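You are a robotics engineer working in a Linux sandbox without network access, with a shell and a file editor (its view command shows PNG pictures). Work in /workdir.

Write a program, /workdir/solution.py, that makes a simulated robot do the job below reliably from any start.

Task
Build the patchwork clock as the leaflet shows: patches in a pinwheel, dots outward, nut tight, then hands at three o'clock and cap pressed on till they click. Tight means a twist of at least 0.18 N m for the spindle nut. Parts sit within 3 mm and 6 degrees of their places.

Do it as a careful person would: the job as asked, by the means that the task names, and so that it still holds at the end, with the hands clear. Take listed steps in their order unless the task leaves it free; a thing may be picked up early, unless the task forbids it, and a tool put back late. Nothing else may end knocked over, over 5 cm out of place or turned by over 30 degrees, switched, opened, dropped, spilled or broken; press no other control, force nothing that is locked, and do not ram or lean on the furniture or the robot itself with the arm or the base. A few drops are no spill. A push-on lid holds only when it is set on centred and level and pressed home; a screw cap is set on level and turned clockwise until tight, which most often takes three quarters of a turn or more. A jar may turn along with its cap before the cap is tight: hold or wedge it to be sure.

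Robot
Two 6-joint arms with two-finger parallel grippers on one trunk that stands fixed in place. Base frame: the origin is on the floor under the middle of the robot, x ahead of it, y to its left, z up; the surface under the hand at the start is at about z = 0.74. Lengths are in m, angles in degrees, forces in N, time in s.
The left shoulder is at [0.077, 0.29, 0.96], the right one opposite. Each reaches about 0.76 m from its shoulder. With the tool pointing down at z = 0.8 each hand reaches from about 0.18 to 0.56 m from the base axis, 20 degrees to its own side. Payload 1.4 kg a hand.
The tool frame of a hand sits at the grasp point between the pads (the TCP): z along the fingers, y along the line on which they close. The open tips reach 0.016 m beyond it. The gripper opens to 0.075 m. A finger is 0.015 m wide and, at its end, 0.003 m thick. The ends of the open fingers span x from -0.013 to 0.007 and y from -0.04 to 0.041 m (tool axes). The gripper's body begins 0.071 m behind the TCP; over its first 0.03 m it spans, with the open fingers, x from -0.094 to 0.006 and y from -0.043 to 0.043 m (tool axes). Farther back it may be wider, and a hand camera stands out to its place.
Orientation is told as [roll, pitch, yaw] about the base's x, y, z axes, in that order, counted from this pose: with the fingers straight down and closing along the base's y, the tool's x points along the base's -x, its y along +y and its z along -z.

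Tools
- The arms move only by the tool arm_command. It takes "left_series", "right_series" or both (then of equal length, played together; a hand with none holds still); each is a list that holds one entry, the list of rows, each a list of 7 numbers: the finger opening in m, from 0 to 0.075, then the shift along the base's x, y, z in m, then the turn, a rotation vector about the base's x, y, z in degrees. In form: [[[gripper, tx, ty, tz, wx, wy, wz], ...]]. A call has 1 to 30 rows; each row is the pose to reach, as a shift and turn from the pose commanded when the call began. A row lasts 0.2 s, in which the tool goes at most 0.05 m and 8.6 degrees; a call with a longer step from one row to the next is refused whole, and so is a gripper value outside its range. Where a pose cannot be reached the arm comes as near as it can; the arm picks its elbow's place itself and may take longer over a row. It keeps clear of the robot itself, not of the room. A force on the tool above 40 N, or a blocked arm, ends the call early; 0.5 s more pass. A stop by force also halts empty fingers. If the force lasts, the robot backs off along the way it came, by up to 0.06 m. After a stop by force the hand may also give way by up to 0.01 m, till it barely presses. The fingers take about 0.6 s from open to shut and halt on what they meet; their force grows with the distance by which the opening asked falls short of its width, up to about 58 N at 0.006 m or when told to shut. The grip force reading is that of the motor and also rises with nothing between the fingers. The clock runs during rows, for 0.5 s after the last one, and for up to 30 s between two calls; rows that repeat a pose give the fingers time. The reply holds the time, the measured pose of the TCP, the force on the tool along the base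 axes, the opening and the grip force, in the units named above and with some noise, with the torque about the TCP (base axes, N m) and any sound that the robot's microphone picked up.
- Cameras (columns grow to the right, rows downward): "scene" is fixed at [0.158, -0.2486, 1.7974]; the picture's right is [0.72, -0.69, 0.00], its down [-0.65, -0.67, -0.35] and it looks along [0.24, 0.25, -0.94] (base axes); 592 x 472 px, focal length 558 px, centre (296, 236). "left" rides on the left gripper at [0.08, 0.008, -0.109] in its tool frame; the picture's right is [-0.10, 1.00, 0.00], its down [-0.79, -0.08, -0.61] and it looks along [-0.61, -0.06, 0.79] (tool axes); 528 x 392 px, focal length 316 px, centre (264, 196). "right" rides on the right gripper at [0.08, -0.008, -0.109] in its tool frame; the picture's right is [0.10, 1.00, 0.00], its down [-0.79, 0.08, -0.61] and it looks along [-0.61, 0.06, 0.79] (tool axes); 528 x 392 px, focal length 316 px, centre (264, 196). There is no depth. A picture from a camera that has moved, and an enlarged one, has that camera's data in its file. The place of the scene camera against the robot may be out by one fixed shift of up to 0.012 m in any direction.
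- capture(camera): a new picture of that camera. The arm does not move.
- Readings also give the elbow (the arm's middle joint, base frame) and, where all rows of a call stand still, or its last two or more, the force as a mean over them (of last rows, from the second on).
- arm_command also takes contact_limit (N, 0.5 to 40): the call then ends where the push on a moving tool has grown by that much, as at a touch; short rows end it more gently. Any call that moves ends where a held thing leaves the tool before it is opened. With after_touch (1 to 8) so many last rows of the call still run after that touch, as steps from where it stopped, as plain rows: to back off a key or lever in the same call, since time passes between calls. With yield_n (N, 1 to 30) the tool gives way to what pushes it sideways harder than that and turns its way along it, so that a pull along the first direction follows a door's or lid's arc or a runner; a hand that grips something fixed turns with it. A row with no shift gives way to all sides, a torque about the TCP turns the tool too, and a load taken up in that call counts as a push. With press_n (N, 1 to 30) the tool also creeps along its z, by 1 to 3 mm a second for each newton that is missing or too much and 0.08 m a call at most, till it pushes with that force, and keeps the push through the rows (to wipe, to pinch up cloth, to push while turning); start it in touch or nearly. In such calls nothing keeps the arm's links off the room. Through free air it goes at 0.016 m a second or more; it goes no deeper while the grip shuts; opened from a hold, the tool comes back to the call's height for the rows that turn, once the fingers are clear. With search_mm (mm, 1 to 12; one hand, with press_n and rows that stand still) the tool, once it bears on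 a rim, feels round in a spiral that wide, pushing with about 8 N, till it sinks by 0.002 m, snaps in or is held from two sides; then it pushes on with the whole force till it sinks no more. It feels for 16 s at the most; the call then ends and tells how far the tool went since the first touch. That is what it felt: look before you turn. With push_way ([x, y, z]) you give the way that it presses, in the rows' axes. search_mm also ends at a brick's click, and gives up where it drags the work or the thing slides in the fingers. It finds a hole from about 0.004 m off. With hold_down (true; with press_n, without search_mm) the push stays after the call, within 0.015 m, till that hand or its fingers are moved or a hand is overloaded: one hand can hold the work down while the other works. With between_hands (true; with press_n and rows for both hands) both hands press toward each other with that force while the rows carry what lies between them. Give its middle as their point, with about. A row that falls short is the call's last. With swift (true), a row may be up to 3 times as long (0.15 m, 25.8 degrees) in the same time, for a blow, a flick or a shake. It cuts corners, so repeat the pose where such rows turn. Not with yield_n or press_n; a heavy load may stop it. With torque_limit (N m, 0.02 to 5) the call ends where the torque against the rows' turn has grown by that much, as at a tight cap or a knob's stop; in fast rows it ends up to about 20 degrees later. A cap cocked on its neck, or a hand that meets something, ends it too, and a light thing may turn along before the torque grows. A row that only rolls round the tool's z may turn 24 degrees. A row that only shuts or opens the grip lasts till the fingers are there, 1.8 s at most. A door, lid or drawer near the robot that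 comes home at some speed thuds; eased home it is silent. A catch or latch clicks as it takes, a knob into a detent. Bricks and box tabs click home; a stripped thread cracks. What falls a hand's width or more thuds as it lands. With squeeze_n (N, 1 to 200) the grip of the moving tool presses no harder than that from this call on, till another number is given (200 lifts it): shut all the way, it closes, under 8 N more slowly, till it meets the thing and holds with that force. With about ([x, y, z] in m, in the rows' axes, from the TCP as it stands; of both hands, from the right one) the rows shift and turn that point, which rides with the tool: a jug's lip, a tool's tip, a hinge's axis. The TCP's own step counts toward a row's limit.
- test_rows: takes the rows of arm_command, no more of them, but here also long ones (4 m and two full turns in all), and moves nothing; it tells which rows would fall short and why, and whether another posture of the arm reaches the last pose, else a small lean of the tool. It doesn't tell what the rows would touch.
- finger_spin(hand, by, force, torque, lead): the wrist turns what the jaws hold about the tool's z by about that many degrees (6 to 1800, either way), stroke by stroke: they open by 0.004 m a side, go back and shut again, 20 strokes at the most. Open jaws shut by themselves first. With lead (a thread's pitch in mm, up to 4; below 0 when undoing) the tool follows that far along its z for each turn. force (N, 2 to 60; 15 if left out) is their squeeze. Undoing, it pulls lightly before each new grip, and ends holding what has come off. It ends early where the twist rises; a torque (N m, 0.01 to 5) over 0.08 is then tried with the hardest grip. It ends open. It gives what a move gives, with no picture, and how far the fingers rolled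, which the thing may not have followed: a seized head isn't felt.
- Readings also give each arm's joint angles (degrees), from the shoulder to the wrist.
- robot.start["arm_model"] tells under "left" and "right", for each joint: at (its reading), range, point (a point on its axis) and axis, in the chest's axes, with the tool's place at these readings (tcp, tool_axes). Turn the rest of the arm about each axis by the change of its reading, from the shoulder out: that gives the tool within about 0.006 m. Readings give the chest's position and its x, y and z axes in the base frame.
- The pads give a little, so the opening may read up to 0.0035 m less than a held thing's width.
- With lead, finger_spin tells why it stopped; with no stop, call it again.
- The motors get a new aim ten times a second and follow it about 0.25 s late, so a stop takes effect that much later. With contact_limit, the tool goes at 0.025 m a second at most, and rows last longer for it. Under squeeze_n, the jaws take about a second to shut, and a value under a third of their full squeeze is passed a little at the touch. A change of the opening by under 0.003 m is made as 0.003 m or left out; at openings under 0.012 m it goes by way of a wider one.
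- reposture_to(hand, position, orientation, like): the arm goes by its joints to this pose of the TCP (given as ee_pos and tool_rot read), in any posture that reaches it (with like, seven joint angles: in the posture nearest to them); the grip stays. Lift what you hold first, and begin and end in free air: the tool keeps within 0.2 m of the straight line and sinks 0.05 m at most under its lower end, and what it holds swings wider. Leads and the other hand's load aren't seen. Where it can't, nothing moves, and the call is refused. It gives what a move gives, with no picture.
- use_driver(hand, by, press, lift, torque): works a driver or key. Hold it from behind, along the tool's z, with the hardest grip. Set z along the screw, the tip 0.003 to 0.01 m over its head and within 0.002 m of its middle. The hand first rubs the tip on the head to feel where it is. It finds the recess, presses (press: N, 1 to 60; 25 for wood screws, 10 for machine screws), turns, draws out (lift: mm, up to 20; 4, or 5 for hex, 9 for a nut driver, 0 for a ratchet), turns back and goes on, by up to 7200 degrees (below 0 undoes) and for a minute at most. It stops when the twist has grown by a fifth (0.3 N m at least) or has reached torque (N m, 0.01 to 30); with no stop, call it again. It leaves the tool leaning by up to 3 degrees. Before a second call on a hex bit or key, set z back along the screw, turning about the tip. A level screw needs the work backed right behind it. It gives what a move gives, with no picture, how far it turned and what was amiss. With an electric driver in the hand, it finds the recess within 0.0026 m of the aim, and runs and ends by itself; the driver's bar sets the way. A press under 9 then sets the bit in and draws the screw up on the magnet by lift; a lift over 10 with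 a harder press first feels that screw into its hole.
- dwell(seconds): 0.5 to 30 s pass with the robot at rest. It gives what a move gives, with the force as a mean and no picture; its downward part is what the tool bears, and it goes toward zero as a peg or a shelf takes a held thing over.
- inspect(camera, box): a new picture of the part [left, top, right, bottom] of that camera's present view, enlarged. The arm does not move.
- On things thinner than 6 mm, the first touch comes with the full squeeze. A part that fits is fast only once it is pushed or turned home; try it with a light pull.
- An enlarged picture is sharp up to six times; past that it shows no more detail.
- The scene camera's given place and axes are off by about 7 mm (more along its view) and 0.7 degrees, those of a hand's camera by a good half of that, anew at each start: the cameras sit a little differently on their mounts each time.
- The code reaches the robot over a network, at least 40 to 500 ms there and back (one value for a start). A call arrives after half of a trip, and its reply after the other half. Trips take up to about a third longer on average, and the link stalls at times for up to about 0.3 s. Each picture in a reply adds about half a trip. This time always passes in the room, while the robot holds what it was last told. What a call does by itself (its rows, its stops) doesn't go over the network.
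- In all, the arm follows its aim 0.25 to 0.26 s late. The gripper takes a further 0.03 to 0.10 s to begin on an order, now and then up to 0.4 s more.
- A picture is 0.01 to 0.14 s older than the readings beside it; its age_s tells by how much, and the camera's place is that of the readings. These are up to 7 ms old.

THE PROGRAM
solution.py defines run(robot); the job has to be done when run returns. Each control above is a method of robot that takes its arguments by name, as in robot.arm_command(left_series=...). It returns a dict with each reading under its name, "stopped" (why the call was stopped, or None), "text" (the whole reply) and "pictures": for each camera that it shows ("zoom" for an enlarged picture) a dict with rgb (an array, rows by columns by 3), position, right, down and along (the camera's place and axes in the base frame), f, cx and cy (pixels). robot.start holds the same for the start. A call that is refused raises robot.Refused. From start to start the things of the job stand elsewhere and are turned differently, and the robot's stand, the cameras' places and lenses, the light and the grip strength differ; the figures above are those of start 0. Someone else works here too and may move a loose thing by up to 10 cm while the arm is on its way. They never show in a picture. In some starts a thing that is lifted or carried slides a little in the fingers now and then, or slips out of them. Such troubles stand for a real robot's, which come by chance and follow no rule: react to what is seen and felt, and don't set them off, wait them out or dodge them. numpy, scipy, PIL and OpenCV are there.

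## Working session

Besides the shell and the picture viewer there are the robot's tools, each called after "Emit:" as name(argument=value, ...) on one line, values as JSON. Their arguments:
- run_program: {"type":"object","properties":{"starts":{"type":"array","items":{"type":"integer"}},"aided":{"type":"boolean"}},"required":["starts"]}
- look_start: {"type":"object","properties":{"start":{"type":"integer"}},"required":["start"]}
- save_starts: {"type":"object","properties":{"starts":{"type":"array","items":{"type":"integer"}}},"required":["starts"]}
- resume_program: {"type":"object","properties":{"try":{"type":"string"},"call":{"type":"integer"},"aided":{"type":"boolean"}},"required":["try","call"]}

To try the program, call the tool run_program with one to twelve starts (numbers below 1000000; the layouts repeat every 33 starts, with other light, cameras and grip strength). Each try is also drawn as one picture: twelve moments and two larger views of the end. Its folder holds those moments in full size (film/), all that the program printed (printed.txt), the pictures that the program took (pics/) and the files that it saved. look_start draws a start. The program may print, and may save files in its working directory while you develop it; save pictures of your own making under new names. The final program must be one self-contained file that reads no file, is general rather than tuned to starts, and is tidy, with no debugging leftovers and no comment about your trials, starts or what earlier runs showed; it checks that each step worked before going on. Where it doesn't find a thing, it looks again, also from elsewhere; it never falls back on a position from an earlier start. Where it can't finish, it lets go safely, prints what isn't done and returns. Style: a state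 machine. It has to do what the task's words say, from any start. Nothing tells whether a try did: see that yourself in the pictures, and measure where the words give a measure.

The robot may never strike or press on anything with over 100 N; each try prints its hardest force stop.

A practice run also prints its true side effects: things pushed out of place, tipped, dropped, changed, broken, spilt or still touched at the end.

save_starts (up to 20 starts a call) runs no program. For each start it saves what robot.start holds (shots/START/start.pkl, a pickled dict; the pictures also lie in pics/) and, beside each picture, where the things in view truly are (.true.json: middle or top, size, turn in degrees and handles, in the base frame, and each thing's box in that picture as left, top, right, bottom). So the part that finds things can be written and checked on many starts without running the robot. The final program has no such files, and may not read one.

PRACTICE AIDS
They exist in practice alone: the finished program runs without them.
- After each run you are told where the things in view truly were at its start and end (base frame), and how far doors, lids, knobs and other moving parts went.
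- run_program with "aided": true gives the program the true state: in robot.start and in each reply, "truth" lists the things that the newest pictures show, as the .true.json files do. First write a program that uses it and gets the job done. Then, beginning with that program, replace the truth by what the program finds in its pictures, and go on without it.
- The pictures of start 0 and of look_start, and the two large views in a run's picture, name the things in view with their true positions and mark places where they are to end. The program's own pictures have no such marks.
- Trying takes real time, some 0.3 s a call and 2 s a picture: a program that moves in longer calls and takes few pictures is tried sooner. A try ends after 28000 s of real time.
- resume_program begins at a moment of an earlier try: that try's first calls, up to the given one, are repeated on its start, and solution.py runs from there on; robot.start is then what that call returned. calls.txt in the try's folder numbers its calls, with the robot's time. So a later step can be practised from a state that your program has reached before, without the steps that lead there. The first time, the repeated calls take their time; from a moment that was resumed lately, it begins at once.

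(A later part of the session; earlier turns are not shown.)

View /workdir/runs/084_start376/film.png

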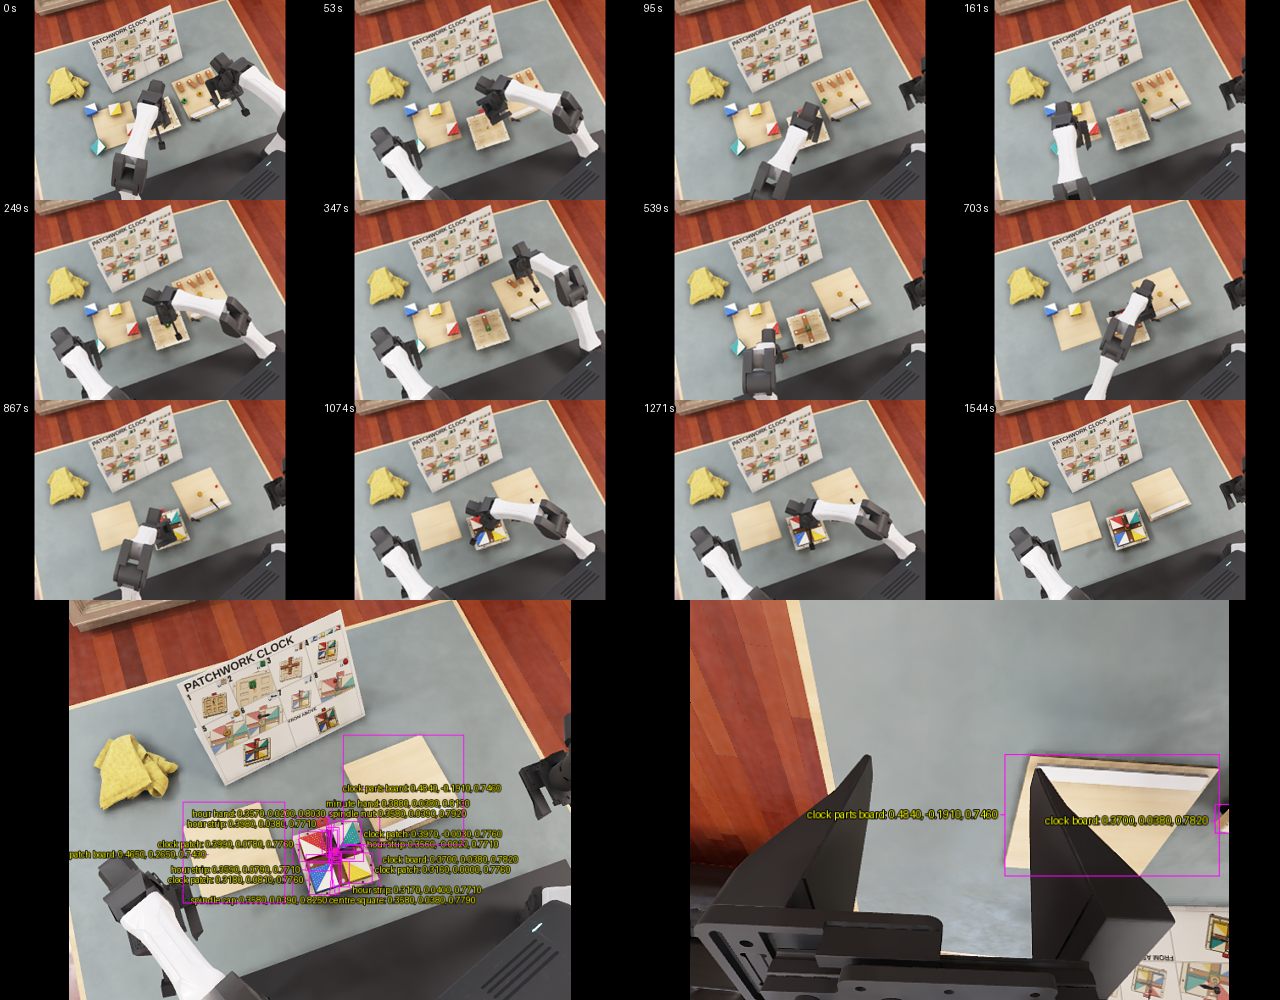

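View /workdir/dev/m376.png

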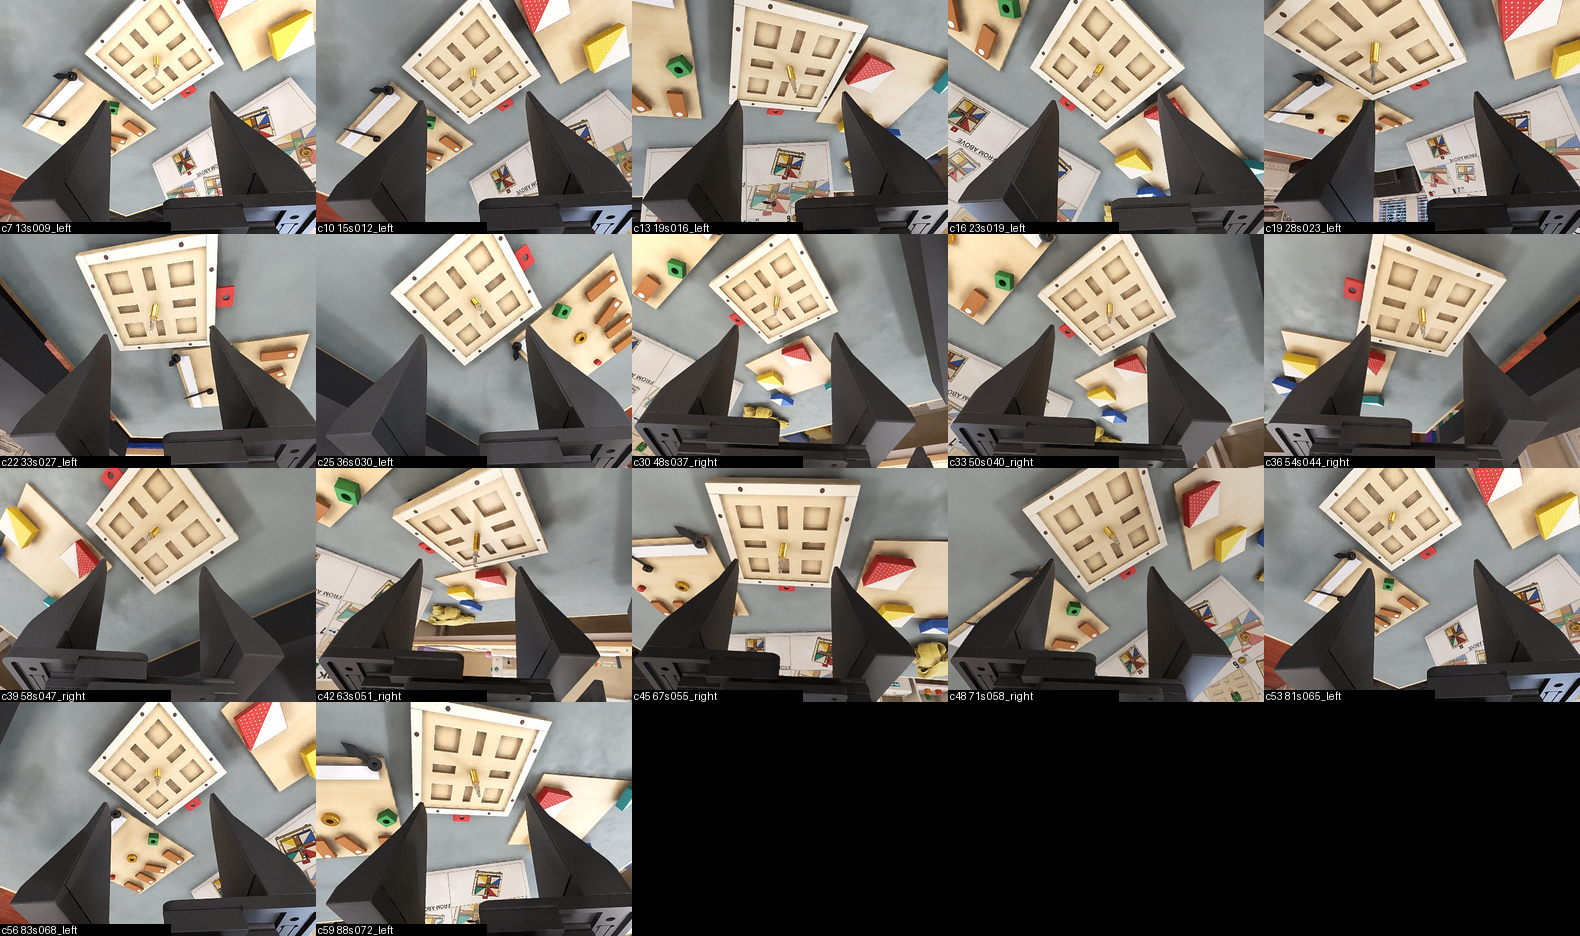

